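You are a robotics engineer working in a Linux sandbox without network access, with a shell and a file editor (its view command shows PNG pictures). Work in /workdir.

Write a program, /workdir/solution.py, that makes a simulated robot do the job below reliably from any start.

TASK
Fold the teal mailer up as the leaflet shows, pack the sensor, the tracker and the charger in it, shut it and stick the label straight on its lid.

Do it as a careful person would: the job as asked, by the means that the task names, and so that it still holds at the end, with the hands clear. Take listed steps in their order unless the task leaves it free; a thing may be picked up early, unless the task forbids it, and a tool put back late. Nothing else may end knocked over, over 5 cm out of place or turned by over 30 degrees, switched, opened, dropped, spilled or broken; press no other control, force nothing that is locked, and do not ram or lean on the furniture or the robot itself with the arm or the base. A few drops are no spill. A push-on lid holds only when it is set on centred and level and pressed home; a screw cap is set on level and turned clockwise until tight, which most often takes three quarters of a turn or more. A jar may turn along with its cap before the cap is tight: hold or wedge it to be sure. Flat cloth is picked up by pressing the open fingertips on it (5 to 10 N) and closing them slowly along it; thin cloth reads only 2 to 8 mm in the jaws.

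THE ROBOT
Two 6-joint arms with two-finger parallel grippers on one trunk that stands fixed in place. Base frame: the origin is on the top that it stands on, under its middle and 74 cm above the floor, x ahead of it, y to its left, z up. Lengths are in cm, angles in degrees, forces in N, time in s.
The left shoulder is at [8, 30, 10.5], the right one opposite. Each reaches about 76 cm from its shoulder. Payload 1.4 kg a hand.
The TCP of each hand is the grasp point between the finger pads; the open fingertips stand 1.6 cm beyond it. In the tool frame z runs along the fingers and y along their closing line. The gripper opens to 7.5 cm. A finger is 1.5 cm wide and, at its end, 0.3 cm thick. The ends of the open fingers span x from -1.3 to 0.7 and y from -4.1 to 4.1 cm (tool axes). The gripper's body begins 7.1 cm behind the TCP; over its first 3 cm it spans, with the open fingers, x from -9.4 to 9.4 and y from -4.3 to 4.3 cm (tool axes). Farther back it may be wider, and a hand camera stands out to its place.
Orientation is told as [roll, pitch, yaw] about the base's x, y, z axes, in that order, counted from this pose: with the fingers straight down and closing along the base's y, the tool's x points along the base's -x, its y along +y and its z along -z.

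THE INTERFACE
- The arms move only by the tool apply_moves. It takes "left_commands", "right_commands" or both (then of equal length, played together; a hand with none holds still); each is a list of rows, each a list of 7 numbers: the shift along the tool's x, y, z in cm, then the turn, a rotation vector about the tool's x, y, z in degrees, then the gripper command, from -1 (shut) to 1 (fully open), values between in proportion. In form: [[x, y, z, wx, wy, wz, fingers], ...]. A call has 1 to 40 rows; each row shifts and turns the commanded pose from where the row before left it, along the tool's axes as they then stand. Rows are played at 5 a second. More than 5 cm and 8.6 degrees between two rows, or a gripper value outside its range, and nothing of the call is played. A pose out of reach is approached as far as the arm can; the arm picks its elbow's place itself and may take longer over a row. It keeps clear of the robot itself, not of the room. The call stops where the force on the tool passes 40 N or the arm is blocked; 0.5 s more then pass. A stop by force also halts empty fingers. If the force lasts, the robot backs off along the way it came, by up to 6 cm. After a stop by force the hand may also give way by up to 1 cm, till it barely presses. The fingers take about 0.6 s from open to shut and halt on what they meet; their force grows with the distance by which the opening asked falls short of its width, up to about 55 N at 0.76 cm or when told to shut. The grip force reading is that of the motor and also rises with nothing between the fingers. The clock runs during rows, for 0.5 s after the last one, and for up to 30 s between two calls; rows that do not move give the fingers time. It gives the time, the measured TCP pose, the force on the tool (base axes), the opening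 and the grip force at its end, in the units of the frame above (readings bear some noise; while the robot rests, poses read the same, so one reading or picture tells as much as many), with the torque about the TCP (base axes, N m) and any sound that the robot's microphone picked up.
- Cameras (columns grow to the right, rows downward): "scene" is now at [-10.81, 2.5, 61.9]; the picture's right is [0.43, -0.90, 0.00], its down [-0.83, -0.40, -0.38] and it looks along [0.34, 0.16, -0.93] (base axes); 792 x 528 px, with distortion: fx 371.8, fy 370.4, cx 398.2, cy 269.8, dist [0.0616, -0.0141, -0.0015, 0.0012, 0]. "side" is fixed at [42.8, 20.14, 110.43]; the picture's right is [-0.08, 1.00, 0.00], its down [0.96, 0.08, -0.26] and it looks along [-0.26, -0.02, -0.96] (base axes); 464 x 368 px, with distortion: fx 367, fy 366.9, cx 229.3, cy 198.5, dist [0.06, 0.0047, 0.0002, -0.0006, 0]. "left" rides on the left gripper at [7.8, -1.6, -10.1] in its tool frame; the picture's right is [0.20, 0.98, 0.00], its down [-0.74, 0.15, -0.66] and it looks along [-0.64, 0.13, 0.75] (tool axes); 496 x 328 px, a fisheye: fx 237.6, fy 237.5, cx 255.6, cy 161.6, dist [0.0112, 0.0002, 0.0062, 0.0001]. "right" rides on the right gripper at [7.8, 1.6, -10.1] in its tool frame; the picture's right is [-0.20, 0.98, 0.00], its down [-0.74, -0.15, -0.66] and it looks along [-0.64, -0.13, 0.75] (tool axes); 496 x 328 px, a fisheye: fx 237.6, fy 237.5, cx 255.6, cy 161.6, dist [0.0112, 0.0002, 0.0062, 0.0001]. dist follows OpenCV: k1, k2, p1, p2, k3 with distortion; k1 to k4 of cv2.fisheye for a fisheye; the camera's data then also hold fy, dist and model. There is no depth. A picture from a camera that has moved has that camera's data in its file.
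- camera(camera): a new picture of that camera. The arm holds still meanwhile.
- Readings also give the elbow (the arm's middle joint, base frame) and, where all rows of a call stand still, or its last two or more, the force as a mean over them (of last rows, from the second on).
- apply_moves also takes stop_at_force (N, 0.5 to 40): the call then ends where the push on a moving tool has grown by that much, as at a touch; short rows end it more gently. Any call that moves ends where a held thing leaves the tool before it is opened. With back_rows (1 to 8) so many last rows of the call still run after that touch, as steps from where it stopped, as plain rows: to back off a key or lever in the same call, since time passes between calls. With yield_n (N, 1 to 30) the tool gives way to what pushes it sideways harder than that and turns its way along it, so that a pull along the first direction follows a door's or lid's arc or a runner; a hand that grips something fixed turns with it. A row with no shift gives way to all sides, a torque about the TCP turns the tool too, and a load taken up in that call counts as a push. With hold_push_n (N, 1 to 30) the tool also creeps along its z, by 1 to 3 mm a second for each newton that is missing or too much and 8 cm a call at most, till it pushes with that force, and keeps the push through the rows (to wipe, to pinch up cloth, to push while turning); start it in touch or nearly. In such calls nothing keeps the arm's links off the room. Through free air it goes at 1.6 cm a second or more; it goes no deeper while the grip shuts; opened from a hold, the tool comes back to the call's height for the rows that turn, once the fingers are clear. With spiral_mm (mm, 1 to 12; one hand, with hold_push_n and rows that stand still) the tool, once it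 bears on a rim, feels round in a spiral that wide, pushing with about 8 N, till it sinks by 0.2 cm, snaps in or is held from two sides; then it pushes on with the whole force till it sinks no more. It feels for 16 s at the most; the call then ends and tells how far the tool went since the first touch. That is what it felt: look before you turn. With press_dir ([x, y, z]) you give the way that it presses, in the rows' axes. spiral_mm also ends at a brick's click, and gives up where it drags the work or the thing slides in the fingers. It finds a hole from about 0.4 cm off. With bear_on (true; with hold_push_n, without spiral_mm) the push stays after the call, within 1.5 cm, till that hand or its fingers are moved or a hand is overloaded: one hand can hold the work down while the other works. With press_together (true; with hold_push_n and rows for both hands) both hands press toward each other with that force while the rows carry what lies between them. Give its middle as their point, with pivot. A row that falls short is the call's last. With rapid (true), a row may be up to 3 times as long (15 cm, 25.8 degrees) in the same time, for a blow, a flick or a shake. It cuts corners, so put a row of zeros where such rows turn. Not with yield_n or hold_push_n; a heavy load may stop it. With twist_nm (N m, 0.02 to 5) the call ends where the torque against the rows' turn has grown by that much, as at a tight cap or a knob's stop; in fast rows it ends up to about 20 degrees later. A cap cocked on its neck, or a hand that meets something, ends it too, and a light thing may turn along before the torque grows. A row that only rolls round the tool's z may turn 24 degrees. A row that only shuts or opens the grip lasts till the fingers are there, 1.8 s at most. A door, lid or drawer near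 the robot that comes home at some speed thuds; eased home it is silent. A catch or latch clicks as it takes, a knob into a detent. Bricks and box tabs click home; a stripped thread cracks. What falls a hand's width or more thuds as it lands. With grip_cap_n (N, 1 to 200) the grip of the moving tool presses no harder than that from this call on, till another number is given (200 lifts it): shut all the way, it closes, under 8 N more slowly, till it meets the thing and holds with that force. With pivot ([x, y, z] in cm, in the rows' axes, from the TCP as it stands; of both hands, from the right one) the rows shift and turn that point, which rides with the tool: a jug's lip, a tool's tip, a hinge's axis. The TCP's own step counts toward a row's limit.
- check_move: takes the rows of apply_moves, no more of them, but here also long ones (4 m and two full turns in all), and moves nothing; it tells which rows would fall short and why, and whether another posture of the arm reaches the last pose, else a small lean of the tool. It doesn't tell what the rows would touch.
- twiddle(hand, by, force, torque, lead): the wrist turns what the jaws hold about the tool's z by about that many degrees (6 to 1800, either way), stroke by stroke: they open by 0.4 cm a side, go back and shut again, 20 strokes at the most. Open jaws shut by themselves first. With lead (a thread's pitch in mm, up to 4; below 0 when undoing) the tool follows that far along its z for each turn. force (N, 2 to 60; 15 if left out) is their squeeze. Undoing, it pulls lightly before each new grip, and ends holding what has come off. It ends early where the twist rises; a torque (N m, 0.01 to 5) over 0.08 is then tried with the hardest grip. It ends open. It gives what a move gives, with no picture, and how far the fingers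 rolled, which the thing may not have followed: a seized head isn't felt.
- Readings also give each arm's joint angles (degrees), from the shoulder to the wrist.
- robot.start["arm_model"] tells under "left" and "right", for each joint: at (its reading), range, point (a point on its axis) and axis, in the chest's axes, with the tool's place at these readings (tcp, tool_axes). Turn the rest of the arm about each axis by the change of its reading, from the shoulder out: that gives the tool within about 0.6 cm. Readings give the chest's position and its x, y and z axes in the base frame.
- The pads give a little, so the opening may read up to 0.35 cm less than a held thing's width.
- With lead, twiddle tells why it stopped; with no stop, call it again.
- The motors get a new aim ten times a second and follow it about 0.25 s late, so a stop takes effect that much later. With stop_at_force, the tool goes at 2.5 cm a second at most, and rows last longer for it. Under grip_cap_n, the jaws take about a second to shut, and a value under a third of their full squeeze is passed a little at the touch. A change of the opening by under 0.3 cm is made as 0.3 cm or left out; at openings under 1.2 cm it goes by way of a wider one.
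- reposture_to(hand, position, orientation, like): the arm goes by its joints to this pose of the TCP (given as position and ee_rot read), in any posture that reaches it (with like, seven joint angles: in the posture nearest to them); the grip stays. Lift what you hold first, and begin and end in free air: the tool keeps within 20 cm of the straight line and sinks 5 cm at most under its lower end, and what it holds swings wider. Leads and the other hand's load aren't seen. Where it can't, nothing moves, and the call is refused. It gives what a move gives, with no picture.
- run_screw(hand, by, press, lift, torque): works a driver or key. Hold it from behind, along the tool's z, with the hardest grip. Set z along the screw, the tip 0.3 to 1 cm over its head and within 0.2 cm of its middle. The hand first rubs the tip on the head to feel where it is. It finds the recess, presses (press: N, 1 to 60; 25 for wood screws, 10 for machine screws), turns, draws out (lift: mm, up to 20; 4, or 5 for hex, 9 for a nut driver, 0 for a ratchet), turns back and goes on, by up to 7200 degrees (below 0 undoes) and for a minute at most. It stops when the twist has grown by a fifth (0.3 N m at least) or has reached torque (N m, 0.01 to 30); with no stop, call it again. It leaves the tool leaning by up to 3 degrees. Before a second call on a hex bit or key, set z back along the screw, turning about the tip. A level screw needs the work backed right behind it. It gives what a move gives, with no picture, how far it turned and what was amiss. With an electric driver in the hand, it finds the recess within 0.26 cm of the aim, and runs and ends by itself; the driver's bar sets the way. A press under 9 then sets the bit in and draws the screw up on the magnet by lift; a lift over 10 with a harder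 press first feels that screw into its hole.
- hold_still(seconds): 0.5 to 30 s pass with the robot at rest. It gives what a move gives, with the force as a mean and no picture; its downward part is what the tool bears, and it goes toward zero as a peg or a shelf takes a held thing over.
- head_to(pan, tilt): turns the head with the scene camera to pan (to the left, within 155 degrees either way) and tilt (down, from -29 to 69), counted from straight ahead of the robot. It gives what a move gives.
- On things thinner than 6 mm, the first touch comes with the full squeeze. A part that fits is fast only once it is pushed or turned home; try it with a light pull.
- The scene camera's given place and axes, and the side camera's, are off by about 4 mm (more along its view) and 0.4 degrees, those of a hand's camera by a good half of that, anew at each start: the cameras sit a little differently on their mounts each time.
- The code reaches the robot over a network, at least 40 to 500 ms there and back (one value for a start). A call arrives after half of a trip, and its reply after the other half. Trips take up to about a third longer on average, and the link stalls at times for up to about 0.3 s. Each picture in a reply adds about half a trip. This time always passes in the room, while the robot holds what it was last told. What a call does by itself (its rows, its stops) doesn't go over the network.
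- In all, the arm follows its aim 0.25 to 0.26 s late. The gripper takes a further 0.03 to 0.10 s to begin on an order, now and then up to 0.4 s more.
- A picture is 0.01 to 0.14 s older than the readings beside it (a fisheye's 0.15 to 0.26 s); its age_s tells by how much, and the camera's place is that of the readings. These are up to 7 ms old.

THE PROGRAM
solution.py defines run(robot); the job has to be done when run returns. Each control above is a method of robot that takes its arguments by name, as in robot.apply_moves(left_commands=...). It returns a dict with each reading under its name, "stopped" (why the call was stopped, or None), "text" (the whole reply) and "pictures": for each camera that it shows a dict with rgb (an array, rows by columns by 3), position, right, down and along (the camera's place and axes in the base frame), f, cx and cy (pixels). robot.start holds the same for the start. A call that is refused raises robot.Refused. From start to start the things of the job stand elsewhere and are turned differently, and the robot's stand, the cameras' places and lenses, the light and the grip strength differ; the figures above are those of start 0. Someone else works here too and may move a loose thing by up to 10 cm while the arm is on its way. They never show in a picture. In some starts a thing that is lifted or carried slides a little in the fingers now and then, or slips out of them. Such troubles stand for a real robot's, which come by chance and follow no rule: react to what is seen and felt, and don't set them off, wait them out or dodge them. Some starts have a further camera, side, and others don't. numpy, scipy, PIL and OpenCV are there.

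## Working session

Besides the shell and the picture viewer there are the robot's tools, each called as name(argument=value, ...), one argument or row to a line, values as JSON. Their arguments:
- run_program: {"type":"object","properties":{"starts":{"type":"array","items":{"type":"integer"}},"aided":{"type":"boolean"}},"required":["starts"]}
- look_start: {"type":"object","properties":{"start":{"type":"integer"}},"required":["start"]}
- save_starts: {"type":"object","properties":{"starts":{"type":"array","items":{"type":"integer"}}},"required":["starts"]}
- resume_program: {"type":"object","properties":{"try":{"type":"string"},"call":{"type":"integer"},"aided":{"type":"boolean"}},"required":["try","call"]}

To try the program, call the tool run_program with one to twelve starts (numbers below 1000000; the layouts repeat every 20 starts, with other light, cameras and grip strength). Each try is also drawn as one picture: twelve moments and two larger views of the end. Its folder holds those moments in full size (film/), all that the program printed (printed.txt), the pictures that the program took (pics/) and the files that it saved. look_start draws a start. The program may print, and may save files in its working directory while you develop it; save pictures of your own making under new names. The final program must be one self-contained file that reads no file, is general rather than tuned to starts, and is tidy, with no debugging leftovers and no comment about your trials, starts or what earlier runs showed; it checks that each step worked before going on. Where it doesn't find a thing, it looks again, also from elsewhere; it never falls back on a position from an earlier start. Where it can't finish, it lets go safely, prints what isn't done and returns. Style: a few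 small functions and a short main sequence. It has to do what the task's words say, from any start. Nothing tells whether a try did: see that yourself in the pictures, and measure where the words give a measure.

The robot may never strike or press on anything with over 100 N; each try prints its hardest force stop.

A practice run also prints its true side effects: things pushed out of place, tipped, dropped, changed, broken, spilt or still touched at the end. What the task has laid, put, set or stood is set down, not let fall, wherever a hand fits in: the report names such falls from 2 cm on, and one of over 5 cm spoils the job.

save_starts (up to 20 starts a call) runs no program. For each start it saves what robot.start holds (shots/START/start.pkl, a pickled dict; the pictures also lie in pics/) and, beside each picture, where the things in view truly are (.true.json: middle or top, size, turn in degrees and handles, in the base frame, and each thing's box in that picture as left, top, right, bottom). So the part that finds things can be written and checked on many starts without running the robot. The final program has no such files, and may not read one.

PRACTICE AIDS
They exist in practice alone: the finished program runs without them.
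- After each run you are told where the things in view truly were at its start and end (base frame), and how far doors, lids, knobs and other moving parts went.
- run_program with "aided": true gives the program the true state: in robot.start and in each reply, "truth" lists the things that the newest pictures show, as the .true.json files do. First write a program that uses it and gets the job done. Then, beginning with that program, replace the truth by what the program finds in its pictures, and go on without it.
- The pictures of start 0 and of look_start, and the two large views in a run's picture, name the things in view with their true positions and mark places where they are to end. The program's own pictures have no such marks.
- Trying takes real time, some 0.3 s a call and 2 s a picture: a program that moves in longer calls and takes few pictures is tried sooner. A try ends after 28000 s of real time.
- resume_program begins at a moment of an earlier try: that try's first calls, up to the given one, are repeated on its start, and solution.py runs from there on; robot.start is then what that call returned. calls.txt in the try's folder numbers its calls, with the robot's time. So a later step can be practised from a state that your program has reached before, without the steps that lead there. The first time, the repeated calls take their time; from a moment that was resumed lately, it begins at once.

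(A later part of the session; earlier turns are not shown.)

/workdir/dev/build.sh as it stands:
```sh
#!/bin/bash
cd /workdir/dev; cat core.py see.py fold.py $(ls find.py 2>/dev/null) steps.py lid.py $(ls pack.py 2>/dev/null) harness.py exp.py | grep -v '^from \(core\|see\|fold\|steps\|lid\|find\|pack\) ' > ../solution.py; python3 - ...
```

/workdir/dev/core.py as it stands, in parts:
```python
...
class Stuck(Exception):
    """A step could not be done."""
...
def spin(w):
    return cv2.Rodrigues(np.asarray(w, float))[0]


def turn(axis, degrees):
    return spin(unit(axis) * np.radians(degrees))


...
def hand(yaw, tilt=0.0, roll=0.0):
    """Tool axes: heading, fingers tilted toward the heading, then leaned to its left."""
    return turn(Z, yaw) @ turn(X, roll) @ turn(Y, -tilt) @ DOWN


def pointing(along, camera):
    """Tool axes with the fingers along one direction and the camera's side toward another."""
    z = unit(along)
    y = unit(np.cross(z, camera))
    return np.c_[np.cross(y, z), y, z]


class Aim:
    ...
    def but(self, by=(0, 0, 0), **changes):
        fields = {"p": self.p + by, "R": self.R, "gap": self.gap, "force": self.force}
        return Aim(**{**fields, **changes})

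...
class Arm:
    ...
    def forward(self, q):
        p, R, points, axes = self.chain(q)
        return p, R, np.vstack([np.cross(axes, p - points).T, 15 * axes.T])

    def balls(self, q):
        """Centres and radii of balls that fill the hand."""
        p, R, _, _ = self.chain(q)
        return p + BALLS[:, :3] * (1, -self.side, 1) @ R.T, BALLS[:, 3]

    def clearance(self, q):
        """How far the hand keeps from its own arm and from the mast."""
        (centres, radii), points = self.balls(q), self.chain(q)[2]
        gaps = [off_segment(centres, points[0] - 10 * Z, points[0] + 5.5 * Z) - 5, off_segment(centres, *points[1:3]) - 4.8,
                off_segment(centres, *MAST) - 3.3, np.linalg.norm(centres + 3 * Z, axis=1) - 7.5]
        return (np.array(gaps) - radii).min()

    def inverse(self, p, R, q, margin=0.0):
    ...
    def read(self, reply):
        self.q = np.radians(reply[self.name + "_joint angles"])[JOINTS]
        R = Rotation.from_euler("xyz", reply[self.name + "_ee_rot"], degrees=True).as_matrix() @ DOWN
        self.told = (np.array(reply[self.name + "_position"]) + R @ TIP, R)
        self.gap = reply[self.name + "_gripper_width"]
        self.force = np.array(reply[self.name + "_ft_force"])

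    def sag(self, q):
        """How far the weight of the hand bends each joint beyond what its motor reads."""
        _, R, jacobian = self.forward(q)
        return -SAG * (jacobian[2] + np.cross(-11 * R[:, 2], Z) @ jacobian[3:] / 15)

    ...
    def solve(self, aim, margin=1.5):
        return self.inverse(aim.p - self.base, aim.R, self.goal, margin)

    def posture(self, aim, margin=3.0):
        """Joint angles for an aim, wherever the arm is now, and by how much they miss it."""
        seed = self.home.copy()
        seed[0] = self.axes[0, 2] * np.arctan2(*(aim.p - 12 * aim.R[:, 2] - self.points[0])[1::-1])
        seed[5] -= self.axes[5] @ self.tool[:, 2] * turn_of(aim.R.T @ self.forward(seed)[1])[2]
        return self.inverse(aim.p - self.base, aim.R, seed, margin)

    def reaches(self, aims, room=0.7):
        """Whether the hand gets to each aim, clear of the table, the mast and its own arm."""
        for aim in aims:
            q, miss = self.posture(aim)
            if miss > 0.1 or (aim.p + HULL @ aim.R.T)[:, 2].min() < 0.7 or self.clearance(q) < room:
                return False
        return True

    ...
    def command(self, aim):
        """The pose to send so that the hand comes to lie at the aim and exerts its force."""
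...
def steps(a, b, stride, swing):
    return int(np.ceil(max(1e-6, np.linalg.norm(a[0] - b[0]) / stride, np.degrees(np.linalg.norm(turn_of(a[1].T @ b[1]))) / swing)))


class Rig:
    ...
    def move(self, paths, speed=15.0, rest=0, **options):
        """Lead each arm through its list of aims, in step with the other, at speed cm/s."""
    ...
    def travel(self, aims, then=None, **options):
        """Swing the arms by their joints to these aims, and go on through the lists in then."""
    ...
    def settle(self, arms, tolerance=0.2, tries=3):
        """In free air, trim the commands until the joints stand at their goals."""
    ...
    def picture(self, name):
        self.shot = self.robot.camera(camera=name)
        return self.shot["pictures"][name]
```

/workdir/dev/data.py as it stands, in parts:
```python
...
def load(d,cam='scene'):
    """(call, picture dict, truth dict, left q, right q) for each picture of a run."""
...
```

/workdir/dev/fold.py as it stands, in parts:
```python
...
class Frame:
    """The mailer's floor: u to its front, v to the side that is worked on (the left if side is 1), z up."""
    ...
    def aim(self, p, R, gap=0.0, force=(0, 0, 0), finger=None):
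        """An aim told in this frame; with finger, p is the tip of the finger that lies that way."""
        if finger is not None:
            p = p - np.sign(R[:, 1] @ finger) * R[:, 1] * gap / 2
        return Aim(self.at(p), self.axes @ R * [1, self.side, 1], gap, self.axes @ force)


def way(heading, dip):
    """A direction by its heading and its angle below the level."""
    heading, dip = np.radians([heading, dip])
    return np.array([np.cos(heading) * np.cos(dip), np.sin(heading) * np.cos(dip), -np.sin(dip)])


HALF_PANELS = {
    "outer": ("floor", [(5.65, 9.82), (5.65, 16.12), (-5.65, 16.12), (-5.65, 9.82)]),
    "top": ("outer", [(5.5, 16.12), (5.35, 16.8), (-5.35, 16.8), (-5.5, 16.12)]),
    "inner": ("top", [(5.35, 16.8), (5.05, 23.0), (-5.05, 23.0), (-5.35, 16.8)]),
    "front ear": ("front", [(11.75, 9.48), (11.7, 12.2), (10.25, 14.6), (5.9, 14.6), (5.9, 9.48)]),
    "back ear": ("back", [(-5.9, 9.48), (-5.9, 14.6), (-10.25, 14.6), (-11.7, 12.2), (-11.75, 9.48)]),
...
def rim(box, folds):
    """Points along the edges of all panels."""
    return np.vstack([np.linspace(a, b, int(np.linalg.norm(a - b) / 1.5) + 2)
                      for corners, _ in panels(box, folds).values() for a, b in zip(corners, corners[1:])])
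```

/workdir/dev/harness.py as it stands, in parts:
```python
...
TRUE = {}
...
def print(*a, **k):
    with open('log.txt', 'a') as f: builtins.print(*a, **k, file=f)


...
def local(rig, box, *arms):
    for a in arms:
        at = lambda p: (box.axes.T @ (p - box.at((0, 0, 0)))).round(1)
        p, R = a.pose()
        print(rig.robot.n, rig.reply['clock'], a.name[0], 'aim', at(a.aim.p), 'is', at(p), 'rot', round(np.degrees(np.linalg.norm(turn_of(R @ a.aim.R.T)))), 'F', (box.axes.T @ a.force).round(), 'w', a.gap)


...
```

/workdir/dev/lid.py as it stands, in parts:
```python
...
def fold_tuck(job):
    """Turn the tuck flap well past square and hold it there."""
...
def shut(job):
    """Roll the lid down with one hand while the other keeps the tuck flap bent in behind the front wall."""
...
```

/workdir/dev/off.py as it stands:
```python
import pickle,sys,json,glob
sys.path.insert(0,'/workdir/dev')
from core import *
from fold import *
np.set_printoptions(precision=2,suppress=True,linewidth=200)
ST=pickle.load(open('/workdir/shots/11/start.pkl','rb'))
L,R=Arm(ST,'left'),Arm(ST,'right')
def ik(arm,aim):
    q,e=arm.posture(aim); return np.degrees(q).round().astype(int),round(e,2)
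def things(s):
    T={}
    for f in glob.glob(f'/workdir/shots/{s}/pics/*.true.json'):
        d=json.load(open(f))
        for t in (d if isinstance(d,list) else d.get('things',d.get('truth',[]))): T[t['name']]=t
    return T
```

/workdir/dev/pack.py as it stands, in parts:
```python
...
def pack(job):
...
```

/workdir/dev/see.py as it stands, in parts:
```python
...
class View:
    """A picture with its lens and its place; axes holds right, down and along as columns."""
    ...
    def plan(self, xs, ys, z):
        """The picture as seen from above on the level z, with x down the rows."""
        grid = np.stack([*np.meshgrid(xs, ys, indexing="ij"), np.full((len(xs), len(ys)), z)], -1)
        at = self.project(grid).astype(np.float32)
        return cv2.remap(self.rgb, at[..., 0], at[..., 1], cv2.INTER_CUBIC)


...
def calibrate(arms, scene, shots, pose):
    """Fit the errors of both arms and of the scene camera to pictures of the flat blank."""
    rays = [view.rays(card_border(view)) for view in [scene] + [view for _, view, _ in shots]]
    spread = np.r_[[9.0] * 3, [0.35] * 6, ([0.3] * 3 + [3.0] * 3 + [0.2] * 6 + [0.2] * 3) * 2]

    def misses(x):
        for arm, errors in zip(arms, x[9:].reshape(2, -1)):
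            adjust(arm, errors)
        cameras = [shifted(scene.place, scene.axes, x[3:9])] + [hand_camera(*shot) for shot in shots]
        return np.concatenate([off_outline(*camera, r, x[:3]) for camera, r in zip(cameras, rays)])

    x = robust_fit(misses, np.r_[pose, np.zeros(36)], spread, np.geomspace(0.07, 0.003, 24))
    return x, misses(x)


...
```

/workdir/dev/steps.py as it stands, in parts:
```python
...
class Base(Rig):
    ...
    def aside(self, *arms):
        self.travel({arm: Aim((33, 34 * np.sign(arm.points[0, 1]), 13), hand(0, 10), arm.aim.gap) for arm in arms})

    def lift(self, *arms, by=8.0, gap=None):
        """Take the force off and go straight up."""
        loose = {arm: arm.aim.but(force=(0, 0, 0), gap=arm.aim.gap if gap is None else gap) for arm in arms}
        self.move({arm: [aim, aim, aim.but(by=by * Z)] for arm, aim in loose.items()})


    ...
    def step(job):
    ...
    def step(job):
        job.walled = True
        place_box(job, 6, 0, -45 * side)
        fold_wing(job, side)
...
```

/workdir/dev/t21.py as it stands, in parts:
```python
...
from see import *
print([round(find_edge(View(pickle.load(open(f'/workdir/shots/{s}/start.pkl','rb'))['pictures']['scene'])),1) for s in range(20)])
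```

View /workdir/view/a.png

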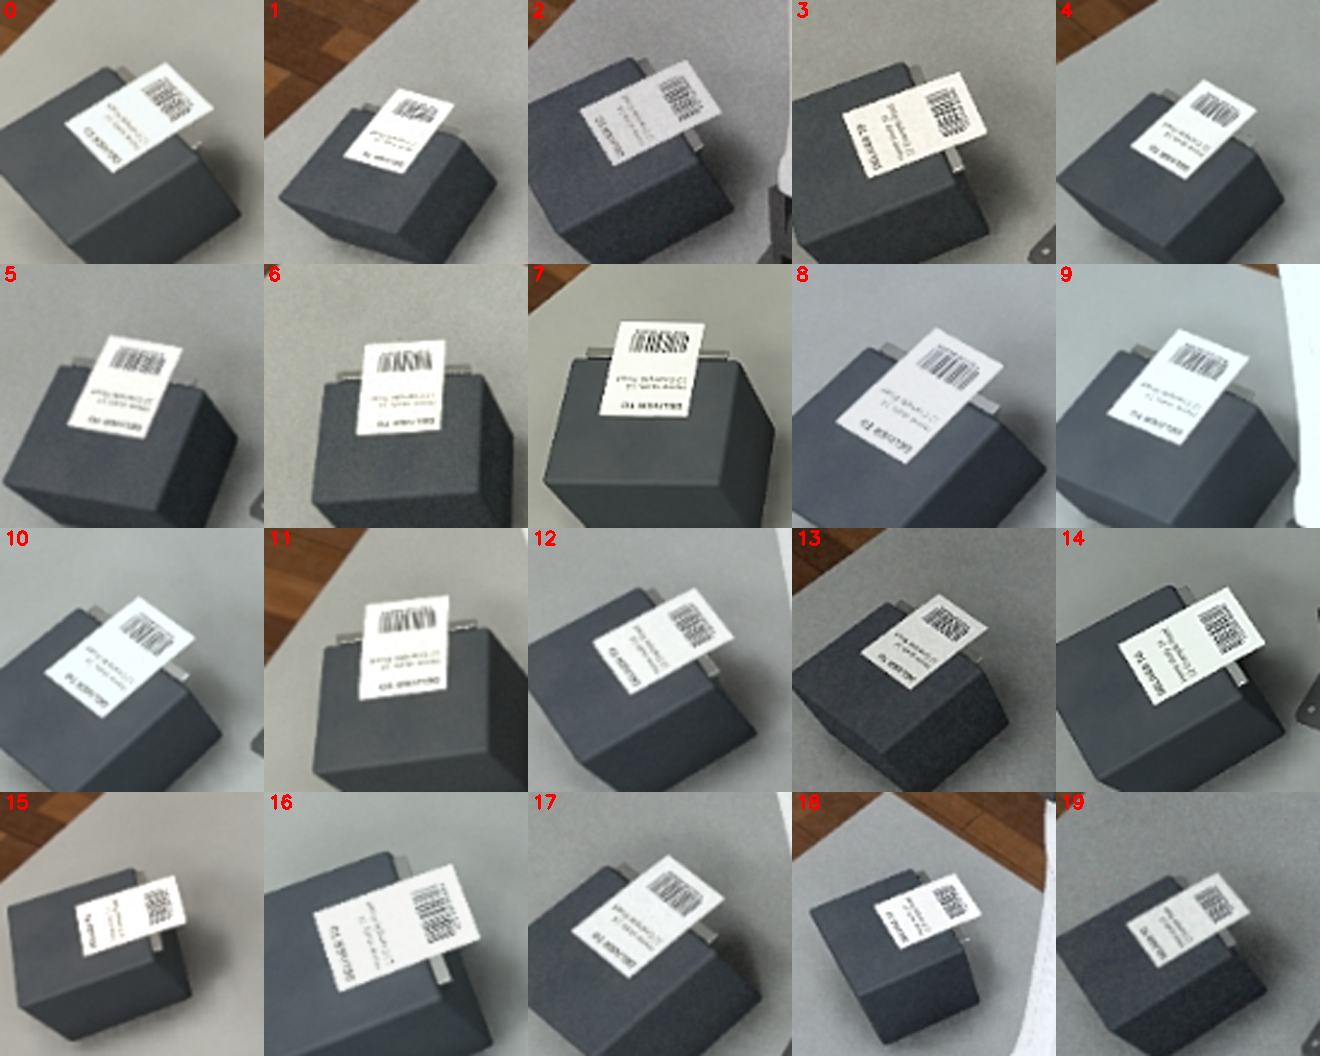

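```bash
cd /workdir/dev; python3 - <<'E'
from off import *
from see import *
import pickle
ims=[]
for s in range(20):
    st=pickle.load(open(f'/workdir/shots/{s}/start.pkl','rb'))
    v=View(st['pictures']['scene'])
    im=v.plan(np.arange(-5,-45,-0.15),np.arange(50,-15,-0.2),0)
    im=np.ascontiguousarray(im); cv2.putText(im,str(s),(4,16),0,.6,(255,0,0),2); ims.append(im)
cv2.imwrite('/workdir/view/a.png',np.vstack([np.hstack(ims[i:i+5]) for i in range(0,20,5)])[...,::-1])
E
```

```text
(no output)
```

View /workdir/view/a.png

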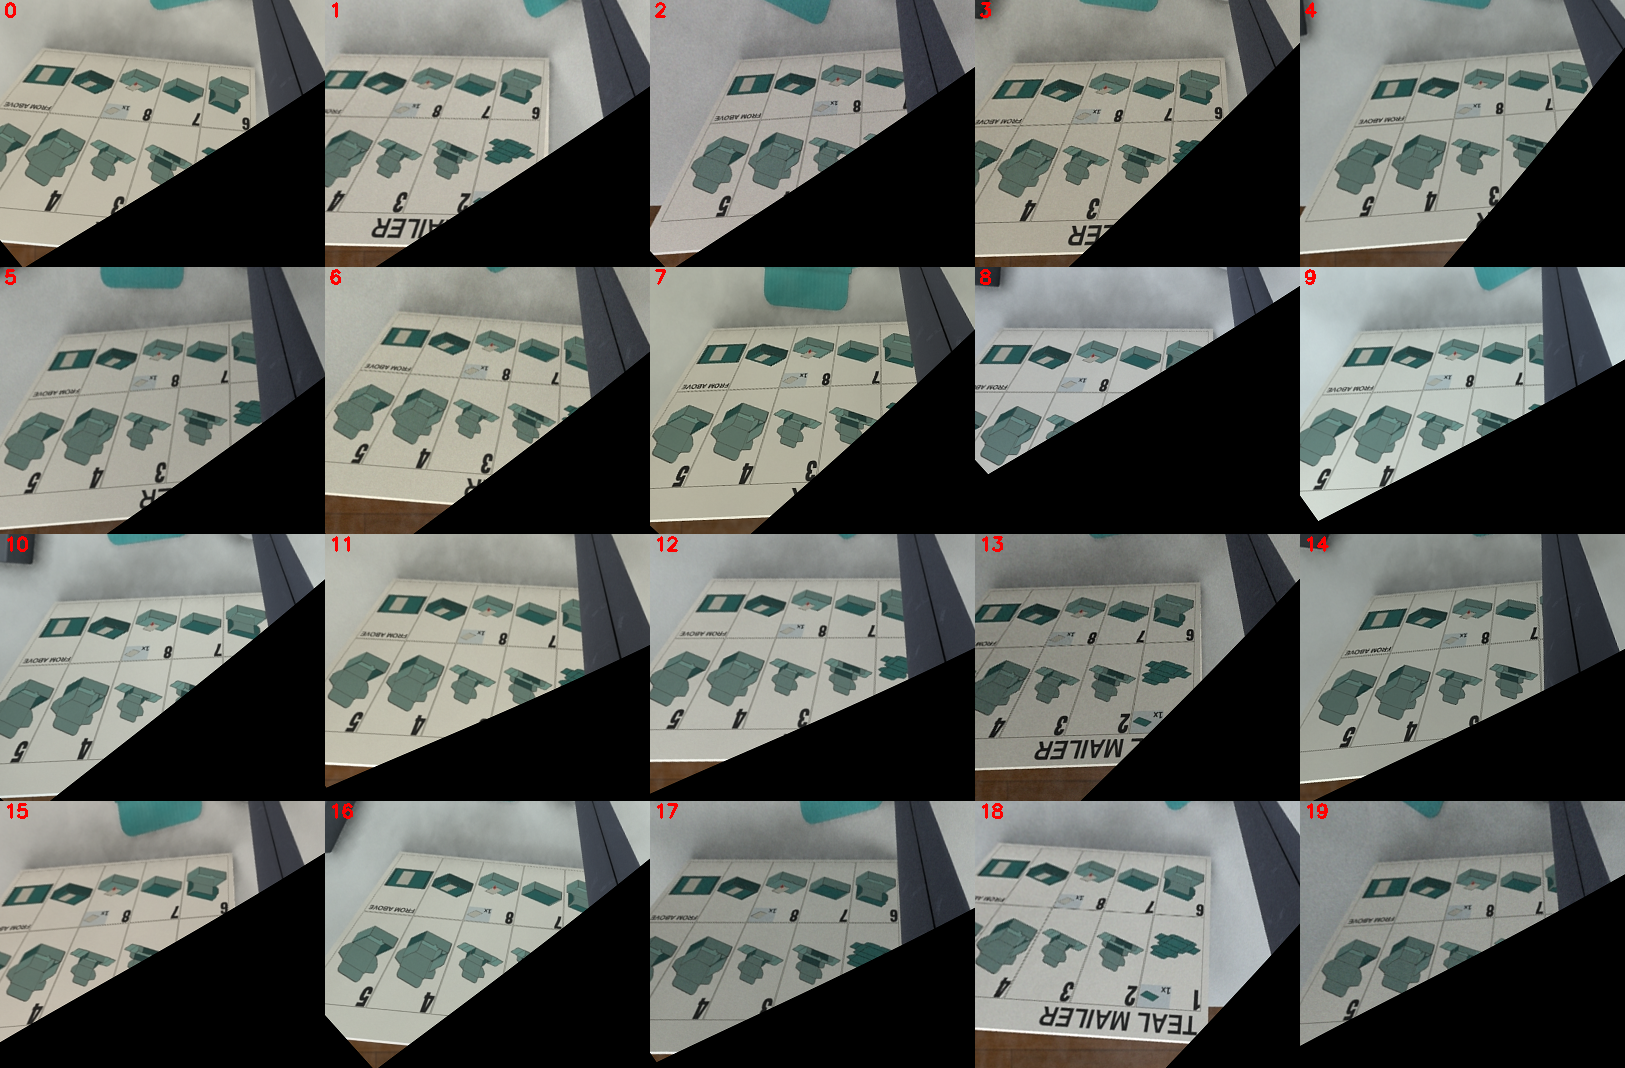

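```bash
cd /workdir/dev; cat > t26.py <<'E'
from off import *
import itertools
LAB=[(*things(s)['label']['centre'][:2],things(s)['label']['yaw']-90) for s in range(20)]
def grip(lab,bend,skew,cam,depth=1.4,v=0):
    R=turn(Y,-bend)@pointing(way(180+skew,0),cam*way(90+skew,0))
    return lab.aim((4.25-depth,v,7.5),R)
def marg(arm,aims):
    m=99;q=None
    for a in aims:
        q,e=arm.posture(a) if q is None else arm.inverse(a.p,a.R,q,1)
        if e>.1: return -1
        d=np.degrees(q); lim=np.degrees(arm.limits)
        m=min(m,(d-lim[:,0]).min(),(lim[:,1]-d).min(),d[4]-8,172-d[4],5*arm.clearance(q))
    return m
if __name__=='__main__':
  for cam in (1,-1):
    print('cam',cam)
    for bend in (15,30,45,60):
        row=[]
        for skew in (-75,-60,-45,-30,-15,0,15,30,45,60,75):
            ms=[]
            for l in LAB:
                g=grip(Frame(*l),bend,skew,cam); ms.append(marg(L,[g,g.but(by=-4*g.R[:,2]),g.but(by=4*Z)]))
            row.append(f'{sum(m>3 for m in ms):3d}')
        print(bend,*row)
  for l in LAB:
    out=[]
    for bend in (15,30,45,60):
        ok=[f'{skew}{"+" if cam>0 else "-"}' for skew in (-75,-60,-45,-30,-15,0,15,30,45,60,75) for cam in (1,-1) for g in [grip(Frame(*l),bend,skew,cam)] if marg(L,[g,g.but(by=-4*g.R[:,2]),g.but(by=4*Z)])>3]
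        out.append(f'b{bend}:'+','.join(ok))
    print(l,*out)
E
python3 t26.py
```

```text
cam 1
15   0   0   0   0   0   0   0   0   0   0   0
30   0   1   0   0   0   0   0   0   0   0   0
45   1   2   1   0   0   0   0   0   0   0   0
60   2   3   3   0   0   0   0   0   0   0   0
cam -1
15   1   1   2   0   1   0   0   0   0   0   0
30   2   5   5   5   2   1   0   0   0   0   0
45   3   7   8   7   9   3   1   0   0   0   0
60   5   9   9   9  12  10   2   0   0   0   0
(14.0, 58.0, -19.0) b15:-60-,-45- b30:-60-,-45-,-30- b45:-60-,-45-,-30-,-15- b60:-60-,-45-,-30-,-15-
(9.0, 60.7, 9.0) b15:-75- b30:-75-,-60-,-45- b45:-75-,-60-,-45-,-30- b60:-75-,-60-,-45-,-30-,-15-
(11.5, 49.9, -28.0) b15: b30: b45:-15- b60:-15-,0-
(4.3, 49.1, -26.0) b15: b30: b45:0- b60:0-
(-1.4, 56.8, 10.0) b15:-45- b30:-60-,-45-,-30- b45:-60-,-45-,-30-,-15- b60:-60-,-45-,-30-,-15-,0-
(5.5, 50.1, 18.0) b15: b30: b45:-60-,-45- b60:-75-,-60-,-45-,-30-,-15-
(13.8, 54.4, 36.0) b15: b30: b45: b60:-75+,-60+
(10.2, 59.8, 36.0) b15: b30: b45:-60+ b60:-75-,-60+,-60-,-45+,-45-
(3.2, 50.4, -5.0) b15: b30: b45:-15- b60:-15-,0-
(16.9, 51.1, -2.0) b15: b30:-60+ b45:-75-,-60+,-60-,-45+,-45- b60:-75-,-60-,-45+,-45-,-30-
(2.0, 48.1, -5.0) b15: b30: b45: b60:0-
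(13.2, 53.2, 29.0) b15: b30: b45:-75+ b60:-75+,-60+,-45+
(14.9, 51.8, -31.0) b15: b30:-30- b45:-30-,-15- b60:-30-,-15-,0-
(9.3, 58.4, -1.0) b15: b30:-60-,-45-,-30- b45:-60-,-45-,-30-,-15- b60:-60-,-45-,-30-,-15-
(3.7, 45.2, -32.0) b15: b30: b45: b60:
(7.7, 57.5, -39.0) b15:-15- b30:-15-,0- b45:-45-,-30-,-15-,0-,15- b60:-60-,-45-,-30-,-15-,0-,15-
(-0.7, 49.0, -33.0) b15: b30: b45: b60:0-,15-
(9.1, 49.6, -18.0) b15: b30: b45:-15- b60:-15-,0-
(19.6, 56.1, -20.0) b15: b30:-75-,-60-,-45-,-30- b45:-75-,-60-,-45-,-30- b60:-75-,-60-,-45-,-30-,-15-
(8.6, 51.9, -25.0) b15: b30:-15- b45:-15-,0- b60:-15-,0-
```

```bash
cd /workdir/dev; cat > t27.py <<'E'
from t26 import *
rng=np.random.default_rng(0)
def pos_ik(arm,p,q):
    lo,hi=(arm.limits+np.radians([3,-3])).T
    for _ in range(25):
        at,R,J=arm.forward(q); e=p-at
        if np.linalg.norm(e)<.05: return q,R
        J=J[:3]; s=J.T@np.linalg.solve(J@J.T+np.eye(3),e); q=np.clip(q+s*min(1,.5/np.abs(s).max()),lo,hi)
    return None,None
for s,l in enumerate(LAB):
    lab=Frame(*l); p=lab.at((3,0,7.5)); res=[]
    for i in range(700):
        q,R=pos_ik(L,p,rng.uniform(*L.limits.T))
        if q is None or L.clearance(q)<.3: continue
        c,r=L.balls(q)
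        if (c[:,2]-r).min()<0: continue
        Rl=lab.axes.T@R
        if Rl[0,2]>.15: continue
        n=Rl[:,1]*np.sign(Rl[2,1]); res.append((np.degrees(np.arccos(n[2])).round(),np.degrees(np.arctan2(-Rl[1,2],-Rl[0,2])).round(),np.degrees(np.arcsin(-Rl[2,2])).round(),n.round(1).tolist(),np.degrees(q).round().astype(int).tolist()))
    res.sort(); print(s,l,len(res),*res[:2],sep=' ')
E
time python3 t27.py | sed 's/np.float64//g'
```

```text
0 (14.0, 58.0, -19.0) 205 ((5.0), (-39.0), (5.0), [-0.1, 0.0, 1.0], [-30, 26, 125, 54, 175, 26]) ((7.0), (-61.0), (5.0), [-0.1, 0.0, 1.0], [-29, 14, 168, -77, 160, -70])
1 (9.0, 60.7, 9.0) 172 ((4.0), (-63.0), (4.0), [-0.0, 0.1, 1.0], [-47, 12, 171, -71, 169, 110]) ((4.0), (-61.0), (1.0), [0.1, 0.0, 1.0], [-43, 32, 150, -85, 175, -87])
2 (11.5, 49.9, -28.0) 83 ((14.0), (-26.0), (12.0), [-0.2, -0.0, 1.0], [-17, 24, 129, 85, 158, 67]) ((23.0), (-13.0), (20.0), [-0.3, 0.3, 0.9], [-23, 25, 121, 85, 148, 44])
3 (4.3, 49.1, -26.0) 82 ((33.0), (11.0), (33.0), [-0.5, 0.0, 0.8], [-46, 13, 123, 81, 137, 39]) ((34.0), (-72.0), (32.0), [0.1, 0.6, 0.8], [-145, -71, 164, 51, 41, 31])
4 (-1.4, 56.8, 10.0) 179 ((4.0), (-37.0), (2.0), [0.0, 0.1, 1.0], [-59, 37, 119, 85, 175, 58]) ((7.0), (-42.0), (5.0), [-0.1, 0.0, 1.0], [-58, 15, 139, 25, 175, 3])
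5 (5.5, 50.1, 18.0) 88 ((18.0), (-55.0), (17.0), [-0.3, 0.2, 1.0], [-37, 17, 129, 77, 157, 52]) ((22.0), (-41.0), (19.0), [-0.1, 0.3, 0.9], [-42, 26, 119, 85, 149, 44])
6 (13.8, 54.4, 36.0) 68 ((6.0), (-96.0), (5.0), [0.1, 0.1, 1.0], [-29, 23, 131, 45, 175, 15]) ((9.0), (-98.0), (5.0), [-0.1, 0.1, 1.0], [-28, 15, 137, 27, 175, 7])
7 (10.2, 59.8, 36.0) 111 ((2.0), (-91.0), (2.0), [-0.0, 0.0, 1.0], [-43, 26, 151, -72, 172, -75]) ((3.0), (-86.0), (3.0), [0.0, 0.1, 1.0], [-43, 21, 143, -32, 175, -49])
8 (3.2, 50.4, -5.0) 102 ((17.0), (-21.0), (13.0), [-0.1, 0.3, 1.0], [-41, 28, 126, 85, 154, 50]) ((28.0), (-5.0), (27.0), [-0.5, 0.1, 0.9], [-52, 21, 117, 85, 141, 46])
9 (16.9, 51.1, -2.0) 136 ((4.0), (-83.0), (2.0), [0.1, 0.0, 1.0], [-9, 14, 168, -65, 175, -66]) ((5.0), (-87.0), (2.0), [-0.1, 0.0, 1.0], [-9, 15, 172, -79, 172, -67])
10 (2.0, 48.1, -5.0) 91 ((21.0), (-12.0), (19.0), [-0.3, 0.2, 0.9], [-45, 22, 127, 85, 146, 50]) ((23.0), (-19.0), (23.0), [-0.4, 0.0, 0.9], [-43, 12, 131, 80, 148, 54])
11 (13.2, 53.2, 29.0) 91 ((5.0), (-91.0), (4.0), [0.0, 0.1, 1.0], [-26, 24, 131, 58, 175, 30]) ((5.0), (-90.0), (4.0), [-0.0, 0.1, 1.0], [-26, 24, 130, 60, 175, 37])
12 (14.9, 51.8, -31.0) 141 ((8.0), (-51.0), (5.0), [0.0, 0.1, 1.0], [-9, 2, 158, 8, 175, -18]) ((8.0), (-48.0), (5.0), [0.0, 0.1, 1.0], [-10, 13, 146, 42, 175, 16])
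13 (9.3, 58.4, -1.0) 171 ((6.0), (-75.0), (6.0), [-0.1, 0.1, 1.0], [-39, 13, 172, -81, 155, -75]) ((7.0), (-54.0), (5.0), [-0.1, 0.0, 1.0], [-38, 11, 148, -12, 173, -29])
14 (3.7, 45.2, -32.0) 28 ((38.0), (12.0), (38.0), [-0.6, -0.2, 0.8], [-40, -2, 133, 81, 133, 47]) ((58.0), (66.0), (58.0), [-0.3, -0.8, 0.5], [-76, 1, 120, 85, 111, 56])
15 (7.7, 57.5, -39.0) 202 ((4.0), (-93.0), (3.0), [-0.0, 0.1, 1.0], [-127, 16, 172, -79, 11, 74]) ((4.0), (-23.0), (3.0), [-0.0, 0.1, 1.0], [-35, 17, 169, -76, 172, -72])
16 (-0.7, 49.0, -33.0) 80 ((29.0), (20.0), (19.0), [-0.2, -0.5, 0.9], [-53, 14, 131, 85, 150, 75]) ((35.0), (27.0), (24.0), [-0.1, -0.6, 0.8], [-58, 11, 127, 85, 145, 75])
17 (9.1, 49.6, -18.0) 84 ((15.0), (-42.0), (6.0), [-0.2, -0.1, 1.0], [-16, 23, 138, 85, 164, 81]) ((23.0), (-24.0), (22.0), [-0.3, 0.3, 0.9], [-26, 18, 127, 79, 149, 40])
18 (19.6, 56.1, -20.0) 176 ((5.0), (-59.0), (3.0), [-0.1, -0.0, 1.0], [-18, 20, 156, -65, 173, -65]) ((6.0), (-52.0), (5.0), [-0.0, 0.1, 1.0], [-19, 19, 135, 16, 175, -12])
19 (8.6, 51.9, -25.0) 104 ((9.0), (-33.0), (4.0), [-0.1, -0.1, 1.0], [-22, 28, 136, 85, 169, 77]) ((19.0), (-16.0), (14.0), [-0.2, 0.3, 0.9], [-29, 27, 126, 82, 156, 43])
real	0m35.104s
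user	0m34.893s
sys	0m0.096s
```

```bash
cd /workdir/dev; cat > label.py <<'E'
from steps import *


def label_grip(label, slope, skew, twist=0.0, v=0.0, z=7.5):
    """A pinch on the label's overhanging end that bends it up by slope and sideways by twist."""
    bend = spin(np.radians([twist, -slope, 0]))
    return label.aim((2.9, v, z), bend @ pointing(way(180 + skew, 0), -way(90 + skew, 0)))


def choose_grip(arm, label):
    grips = [(slope, skew, twist, -skew / 30) for slope in range(15, 66, 5) for skew in range(-45, 31, 15) for twist in (0, 10, -10, 20, -20)]
    for grip in sorted(grips, key=lambda grip: grip[0] + 0.5 * abs(grip[1]) + 1.2 * abs(grip[2])):
        aim = label_grip(label, *grip)
        path = [aim.but(by=-2.5 * aim.R[:, 2]), aim, aim.but(by=1.5 * Z)]
        if arm.reaches(path, 0.4) and arm.posture(path[0])[0][4] < np.radians(163):
            return grip, path
    raise Stuck("the label is out of reach")
E
cat > t28.py <<'E'
from t26 import *
from label import *
for s,l in enumerate(LAB):
    try:
        g,path=choose_grip(L,Frame(*l))
        pl=[marg(L,[label_grip(Frame(27+1.8,-2,90),sl,g[1],0,g[3],z) for z in (7.5,12)]) for sl in (15,25,35,45)]
        print(s,l,g,[ik(L,a)[0].tolist() for a in path[:2]],round(L.clearance(L.posture(path[1])[0]),1),np.round(pl))
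    except Stuck: print(s,l,'none')
E
time python3 t28.py
```

```text
0 (14.0, 58.0, -19.0) (20, -30, 0, 1.0) [[-30, 25, 112, 71, 161, 39], [-35, 22, 117, 57, 162, 26]] 9.8 [-1 -1 -1 -1]
1 (9.0, 60.7, 9.0) (25, -45, 0, 1.5) [[-45, 26, 107, 65, 162, 37], [-50, 23, 113, 50, 163, 24]] 13.0 [-1 -1 -1 -1]
2 (11.5, 49.9, -28.0) (20, -30, 0, 1.0) [[-12, 15, 130, 81, 155, 59], [-18, 11, 134, 70, 159, 47]] 1.3 [-1 -1 -1 -1]
3 (4.3, 49.1, -26.0) (30, 0, 0, 0.0) [[-36, 10, 125, 84, 140, 47], [-41, 8, 129, 77, 143, 40]] 0.8 [ 5. -1. -1. -1.]
4 (-1.4, 56.8, 10.0) (20, -30, 0, 1.0) [[-59, 22, 116, 70, 160, 40], [-64, 18, 121, 55, 162, 26]] 8.4 [-1 -1 -1 -1]
5 (5.5, 50.1, 18.0) (30, -45, 0, 1.5) [[-39, 17, 121, 85, 151, 68], [-44, 14, 125, 75, 155, 59]] 5.4 [-1 -1 -1 -1]
6 (13.8, 54.4, 36.0) (65, -30, 0, 1.0) [[-52, 18, 92, 85, 126, 72], [-55, 17, 97, 78, 126, 69]] 14.4 [-1 -1 -1 -1]
7 (10.2, 59.8, 36.0) (50, -45, 0, 1.5) [[-54, 30, 87, 85, 144, 66], [-57, 28, 92, 77, 145, 61]] 16.2 [-1 -1 -1 -1]
8 (3.2, 50.4, -5.0) (20, -30, 0, 1.0) [[-35, 15, 130, 81, 155, 59], [-41, 11, 134, 70, 159, 47]] 1.2 [-1 -1 -1 -1]
9 (16.9, 51.1, -2.0) (35, -45, 0, 1.5) [[-20, 21, 110, 83, 151, 63], [-25, 19, 114, 73, 153, 55]] 9.9 [-1 -1 -1 -1]
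10 (2.0, 48.1, -5.0) (30, -15, 0, 0.5) [[-42, 8, 126, 84, 142, 53], [-47, 6, 130, 76, 145, 46]] 1.3 [-1 -1 -1 -1]
11 (13.2, 53.2, 29.0) (60, -30, 0, 1.0) [[-49, 17, 95, 85, 128, 68], [-52, 16, 101, 78, 129, 64]] 13.5 [-1 -1 -1 -1]
12 (14.9, 51.8, -31.0) (15, -30, 0, 1.0) [[-12, 24, 122, 83, 160, 59], [-18, 21, 126, 71, 163, 47]] 4.4 [-1 -1 -1 -1]
13 (9.3, 58.4, -1.0) (25, -30, 0, 1.0) [[-43, 28, 103, 81, 155, 47], [-47, 26, 107, 70, 156, 39]] 10.7 [-1 -1 -1 -1]
14 (3.7, 45.2, -32.0) (55, 30, 20, -1.0) [[-58, -5, 122, 85, 115, 27], [-61, -6, 127, 79, 116, 24]] 1.1 [ 4.  9. 11.  7.]
15 (7.7, 57.5, -39.0) (15, 0, 0, 0.0) [[-36, 25, 118, 80, 159, 45], [-41, 22, 123, 67, 162, 33]] 5.4 [ 5. -1. -1. -1.]
16 (-0.7, 49.0, -33.0) (45, 30, 0, -1.0) [[-61, 12, 120, 85, 130, 22], [-65, 11, 124, 79, 133, 18]] 0.8 [ 4.  9. 11.  7.]
17 (9.1, 49.6, -18.0) (20, -30, 0, 1.0) [[-19, 17, 127, 85, 153, 63], [-24, 15, 131, 76, 157, 55]] 1.7 [-1 -1 -1 -1]
18 (19.6, 56.1, -20.0) (25, -30, 0, 1.0) [[-23, 31, 99, 83, 154, 48], [-27, 29, 103, 73, 156, 40]] 11.5 [-1 -1 -1 -1]
19 (8.6, 51.9, -25.0) (15, -30, 0, 1.0) [[-20, 17, 133, 78, 161, 56], [-26, 11, 137, 62, 165, 40]] 1.2 [-1 -1 -1 -1]
real	0m4.591s
user	0m4.581s
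sys	0m0.094s
```

```bash
cd /workdir/dev; cat > t29.py <<'E'
from t26 import *
from label import *
for xy in ((27,0),(27,8),(27,-8)):
  print(xy)
  for skew in (-45,-30,0,30):
    for sl in (20,40):
        print(f'{skew:4d} {sl}',*[f'{h}:{marg(L,[label_grip(Frame(*xy,h),sl,skew,0,0,z) for z in (7.5,11)]):3.0f}' for h in range(90,286,15)])
print(ik(L,label_grip(Frame(27,0,90),20,-30)),ik(L,label_grip(Frame(27,0,135),20,-30)),ik(L,label_grip(Frame(27,0,180),20,-30)))
E
time python3 t29.py
```

```text
(27, 0)
 -45 20 90: -1 105: -1 120: -1 135:  6 150: -1 165: -1 180:  8 195:  4 210: -2 225:  7 240: -1 255: -1 270: -1 285: -1
 -45 40 90: -1 105: -1 120: -1 135: 18 150: 16 165: 14 180: 18 195: 24 210: 16 225: 22 240: 19 255: -1 270: -1 285: -1
 -30 20 90: -1 105: -1 120:  9 135: -1 150: -1 165:  9 180:  6 195: -2 210: 10 225:  1 240: -1 255: -1 270: -1 285: -1
 -30 40 90: -1 105: -1 120:  6 135: 21 150: 19 165: 23 180: 27 195: 20 210: 28 225: 22 240: -1 255: -1 270: -1 285: -1
   0 20 90: -1 105:  3 120: -1 135:  8 150:  9 165: -3 180: 12 195:  1 210: -1 225: -1 240: -1 255: -1 270: -1 285: -1
   0 40 90: -1 105: 11 120: 22 135: 27 150: 23 165: 19 180: 32 195: 12 210: -1 225: -1 240: -1 255: -1 270: -1 285: -1
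  30 20 90: -1 105:  5 120: 12 135: -4 150:  9 165: -1 180: -1 195: -1 210: -1 225: -1 240: -1 255: -1 270: -1 285: -1
  30 40 90: 11 105: 20 120: 15 135:  9 150: 24 165:  3 180: -1 195: -1 210: -1 225: -1 240: -1 255: -1 270: -1 285: -1
(27, 8)
 -45 20 90: -1 105: -1 120: -1 135: -1 150: -1 165: -1 180: -1 195:  3 210:  9 225:  3 240:  8 255: -1 270: -1 285: -1
 -45 40 90: -1 105: -1 120: -1 135: -1 150: 13 165:  7 180:  7 195: 13 210: 24 225: 21 240: 19 255:  8 270: -1 285: -1
 -30 20 90: -1 105: -1 120: -1 135: -1 150: -1 165: -1 180:  4 195: 11 210:  3 225: 11 240: -1 255: -1 270: -1 285: -1
 -30 40 90: -1 105: -1 120: -1 135: 11 150: 12 165: 13 180: 18 195: 28 210: 25 225: 26 240: 10 255: -1 270: -1 285: -1
   0 20 90: -1 105: -1 120: -1 135: -1 150:  4 165: 14 180:  2 195: 12 210: -1 225: -1 240: -1 255: -1 270: -1 285: -1
   0 40 90: -1 105: -1 120: 14 135: 16 150: 22 165: 28 180: 24 195: 21 210:  5 225: -1 240: -1 255: -1 270: -1 285: -1
  30 20 90: -1 105: -1 120: -1 135: 15 150:  1 165:  9 180: -1 195: -1 210: -1 225: -1 240: -1 255: -1 270: -1 285: -1
  30 40 90: -1 105:  7 120: 16 135: 19 150: 14 165: 13 180: -1 195: -1 210: -1 225: -1 240: -1 255: -1 270: -1 285: -1
(27, -8)
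 -45 20 90: -1 105: -1 120: 14 135: 17 150: 14 165: 17 180:  8 195:  3 210: 14 225:  6 240: -1 255: -1 270: -1 285: -1
 -45 40 90: -1 105: -1 120:  7 135: 32 150: 27 165: 28 180: 29 195: 21 210: 30 225: 21 240:  8 255: -1 270: -1 285: -1
 -30 20 90: -1 105:  4 120: 18 135: 15 150: 18 165: 10 180:  3 195: 16 210: 10 225: -1 240: -1 255: -1 270: -1 285: -1
 -30 40 90: -1 105: -1 120: 20 135: 32 150: 33 165: 32 180: 25 195: 34 210: 28 225:  7 240: -1 255: -1 270: -1 285: -1
   0 20 90: 10 105: 15 120: 17 135: 13 150:  2 165: 17 180: 12 195: -1 210: -1 225: -1 240: -1 255: -1 270: -1 285: -1
   0 40 90: -1 105: 19 120: 35 135: 28 150: 24 165: 36 180: 24 195: -1 210: -1 225: -1 240: -1 255: -1 270: -1 285: -1
  30 20 90: 15 105: 16 120:  1 135: 14 150:  9 165: -1 180: -1 195: -1 210: -1 225: -1 240: -1 255: -1 270: -1 285: -1
  30 40 90: 16 105: 19 120: 14 135: 28 150: 17 165: -1 180: -1 195: -1 210: -1 225: -1 240: -1 255: -1 270: -1 285: -1
(array([  21,   12,  158,  -45,    5, -115]), np.float64(5.31)) (array([ 48, -21, 172, -40,  63, -89]), np.float64(0.35)) (array([ 87,   1, 154, -36, 142, -56]), np.float64(0.0))
real	0m1.442s
user	0m1.526s
sys	0m0.089s
```

```bash
cd /workdir/dev; cat > kinjob.py <<'E'
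"""Kinematics-only stand-in: reports reach, joint margins and clearances of a step."""
from off import *
import steps, lid, pack, label, builtins
class Fake:
    start=ST; n=0
    def hold_still(s,**k): return None
    def head_to(s,**k): return None
class KJ(steps.Base):
    edge=34; hold=4; lid_flat=False; walled=True
    def __init__(s,box,folds=None,things=None):
        super().__init__(Fake()); s.box=box; s.folds=folds or {}; s.things=things or {}; s.reset(); s.aside(s.left,s.right); s.reset(); s.reply={'left_gripper_force':0,'right_gripper_force':0}
    def reset(s): s.w={}; s.t=0
    def take(s,r): return None
    def look(s): s.obstacles=rim(s.box,s.folds); return s.box
    def opened(s): return 90-s.folds.get('lid',-45)
    def find(s,name,arm=None): return s.things[name]
    def note(s,k,v):
        if v<s.w.get(k,(1e9,))[0]: s.w[k]=(v,s.t)
    def play(s,ticks,**o):
        for tick in ticks:
            s.t+=1
            for arm,aim in tick.items():
                arm.command(aim); arm.q=arm.goal-arm.zero-arm.sag(arm.goal); arm.gap=max(aim.gap,4); n=arm.name[0]
                d=np.degrees(arm.goal); lim=np.degrees(arm.limits); m=np.minimum(d-lim[:,0],lim[:,1]-d)
                s.note(n+'miss',-arm.miss); s.note(n+'clr',arm.clearance(arm.goal))
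                for j in range(6): s.note(f'{n}J{j+1}',m[j])
                c,r=arm.balls(arm.goal); B=[0,1,2,3,4,7,8,9,10,11,12]; s.note(n+'z',(c[B,2]-r[B]).min())
                if len(s.obstacles): s.note(n+'ob',(np.linalg.norm(c[B,None]-s.obstacles,axis=2)-r[B,None]).min())
            (c,r),(c2,r2)=s.left.balls(s.left.goal),s.right.balls(s.right.goal); B=[0,1,2,3,4,7,8,9,10,11,12]
            s.note('arms',(np.linalg.norm(c[B,None]-c2[B],axis=2)-r[B,None]-r2[B]).min())
        return len(ticks),None
    def report(s,tag=''):
        lim={'miss':-.15,'clr':1.5,'z':0.5,'ob':0.5,'rms':5}
        print(tag,s.t,*[f'{k}={v:.1f}@{t}' for k,(v,t) in s.w.items() if v<lim.get(k[1:],8)]); s.reset()
for m in (steps,lid,pack,label): m.truth=m.show=m.local=m.print=lambda *a,**k:None; m.TRUE={}
BOXED={'front':90,'back':90,'lid':-40,**{(n,s):90 for n in HALF_PANELS for s in (1,-1)},'tuck':75}
E
cat > t30.py <<'E'
from kinjob import *
spots={"sensor": Frame(21.3,-32,100), "tracker": Frame(29.8,-35,0), "charger": Frame(29.8,-28,0)}
for pose in ((27,-2,-90),(27,-2,-45),(27,-6,-45),(27,-6,-55),(25,-6,-55)):
    j=KJ(Frame(*pose),BOXED,spots); print(pose)
    lid.fold_tuck(j); j.report('tuck')
    pack.pack(j); j.report('pack')
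    lid.shut(j); j.report('shut')
E
time python3 t30.py
```

```text
(27, -2, -90)
tuck 80 rmiss=-11.6@26 rJ4=1.5@36 rob=0.5@52
pack 289 rob=-0.2@185
shut 105 lob=-1.6@35
(27, -2, -45)
tuck 77 rJ4=2.8@51 rob=0.5@51
pack 373 rmiss=-0.8@230 rJ4=1.5@230 rob=-0.2@215
shut 99 rmiss=-5.3@51 rJ4=1.5@22 lob=-1.6@36
(27, -6, -45)
tuck 76 rmiss=-0.2@51 rJ4=1.5@51
pack 379 rmiss=-0.9@234 rJ4=1.5@234 rob=-0.2@219
shut 101 rmiss=-6.5@52 rJ4=1.5@23 lob=-1.6@37
(27, -6, -55)
tuck 76 rJ4=1.5@51
pack 363 rJ4=2.0@226 rob=-0.2@211
shut 94 rmiss=-4.5@46 rJ4=1.5@18 lob=-1.6@31
(25, -6, -55)
tuck 77 rmiss=-0.2@51 rJ4=1.5@51
pack 357 rJ4=3.5@224 rob=-0.2@209
shut 97 rmiss=-4.1@49 rJ4=1.5@21 lob=-1.6@34
real	0m11.737s
user	0m11.760s
sys	0m0.077s
```

```bash
cd /workdir/dev; python3 - <<'E'
s=open('label.py').read()
s=s.replace("-skew / 30","-skew / 60")
s+='''

def feeder(label):
    return np.array([label.at((u, v, z)) for u in np.linspace(-10, 1.8, 7) for v in np.linspace(-6, 6, 7) for z in (2, 5, 7.5)])


def seen(job, tag, cameras=('scene', 'left', 'right')):
    for c in cameras:
        job.picture(c)
    print('  L', job.robot.n, tag, {k: v for k, v in TRUE['label'].items() if k != 'name'}, 'gap', job.left.gap)


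def stick_label(job):
    arm, presser, box = job.left, job.right, job.look()
    t = TRUE['label']; label = Frame(*t['centre'][:2], t['yaw'] - 90)
    (slope, skew, twist, v), (near, grip, up) = choose_grip(arm, label); print(slope, skew, twist, v)
    job.obstacles = np.vstack([job.obstacles, feeder(label)])
    job.travel({arm: near.but(gap=3.2)}, rest=1)
    job.settle([arm]); local(job, label, arm); seen(job, 'near', ('scene', 'left'))
    job.move({arm: grip.but(gap=3.2)}, speed=5, rest=1)
    job.settle([arm]); local(job, label, arm); seen(job, 'at', ('left',))
    job.move({arm: grip}, rest=4); local(job, label, arm); seen(job, 'shut', ('scene', 'left'))
    job.move({arm: up}, speed=4, rest=1); local(job, label, arm); seen(job, 'up', ('scene', 'left'))
    job.move({arm: label_grip(label, slope + 12, skew, twist, v, 11)}, speed=4, rest=1); local(job, label, arm); seen(job, 'up2', ('scene', 'left'))
    goal, top = Frame(*box.at((0, 0, 0))[:2], 165), 0.3

    def lay(chord, above=0.0, slope=35):
        aim = label_grip(goal, slope, skew, 0, v, top + above + 7.15 * np.sin(np.radians(chord)))
        return aim.but(by=goal.axes @ (7.15 * (np.cos(np.radians(chord)) - 1), 0, 0))

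    press = goal.aim((-2, 0, top), hand(-90, 40), 3)
    job.travel({arm: lay(35, 4), presser: press.but(by=goal.axes @ (0, 9, 3))}, rest=1)
    job.settle([arm]); local(job, goal, arm); seen(job, 'hover')
    for chord in (35, 22, 8):
        job.move({arm: lay(chord)}, speed=4, rest=1); local(job, goal, arm); seen(job, f'lay {chord}')
    job.move({presser: [press.but(by=3 * Z), press, press.but(force=-6 * Z)]}, speed=6, rest=1); local(job, goal, presser); seen(job, 'pressed')
    job.move({arm: arm.aim.but(gap=0.8)}, rest=2); seen(job, 'open')
    job.move({arm: arm.aim.but(by=goal.axes @ (3.5, 0, 0))}, speed=3, rest=1); local(job, goal, arm); seen(job, 'out')
    job.lift(arm)
    job.aside(arm)
    job.lift(presser, by=3); seen(job, 'free', ('scene', 'right'))
    job.aside(presser); seen(job, 'end', ('scene',))
    print(goal.x, goal.y)
'''
open('label.py','w').write(s)
s=open('exp.py').read()
s+="STEPS = [survey, stick_label]; LAST = 2\n"
open('exp.py','w').write(s)
s=open('build.sh').read()
s=s.replace("$(ls pack.py 2>/dev/null)","pack.py label.py").replace("\\|pack\\)","\\|pack\\|label\\)")
open('build.sh','w').write(s)
E
./build.sh; cat build.sh
```

```text
#!/bin/bash
cd /workdir/dev; cat core.py see.py fold.py $(ls find.py 2>/dev/null) steps.py lid.py pack.py label.py harness.py exp.py | grep -v '^from \(core\|see\|fold\|steps\|lid\|find\|pack\|label\) ' > ../solution.py; python3 -c "import sys; sys.path.insert(0,'..'); import solution"
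```

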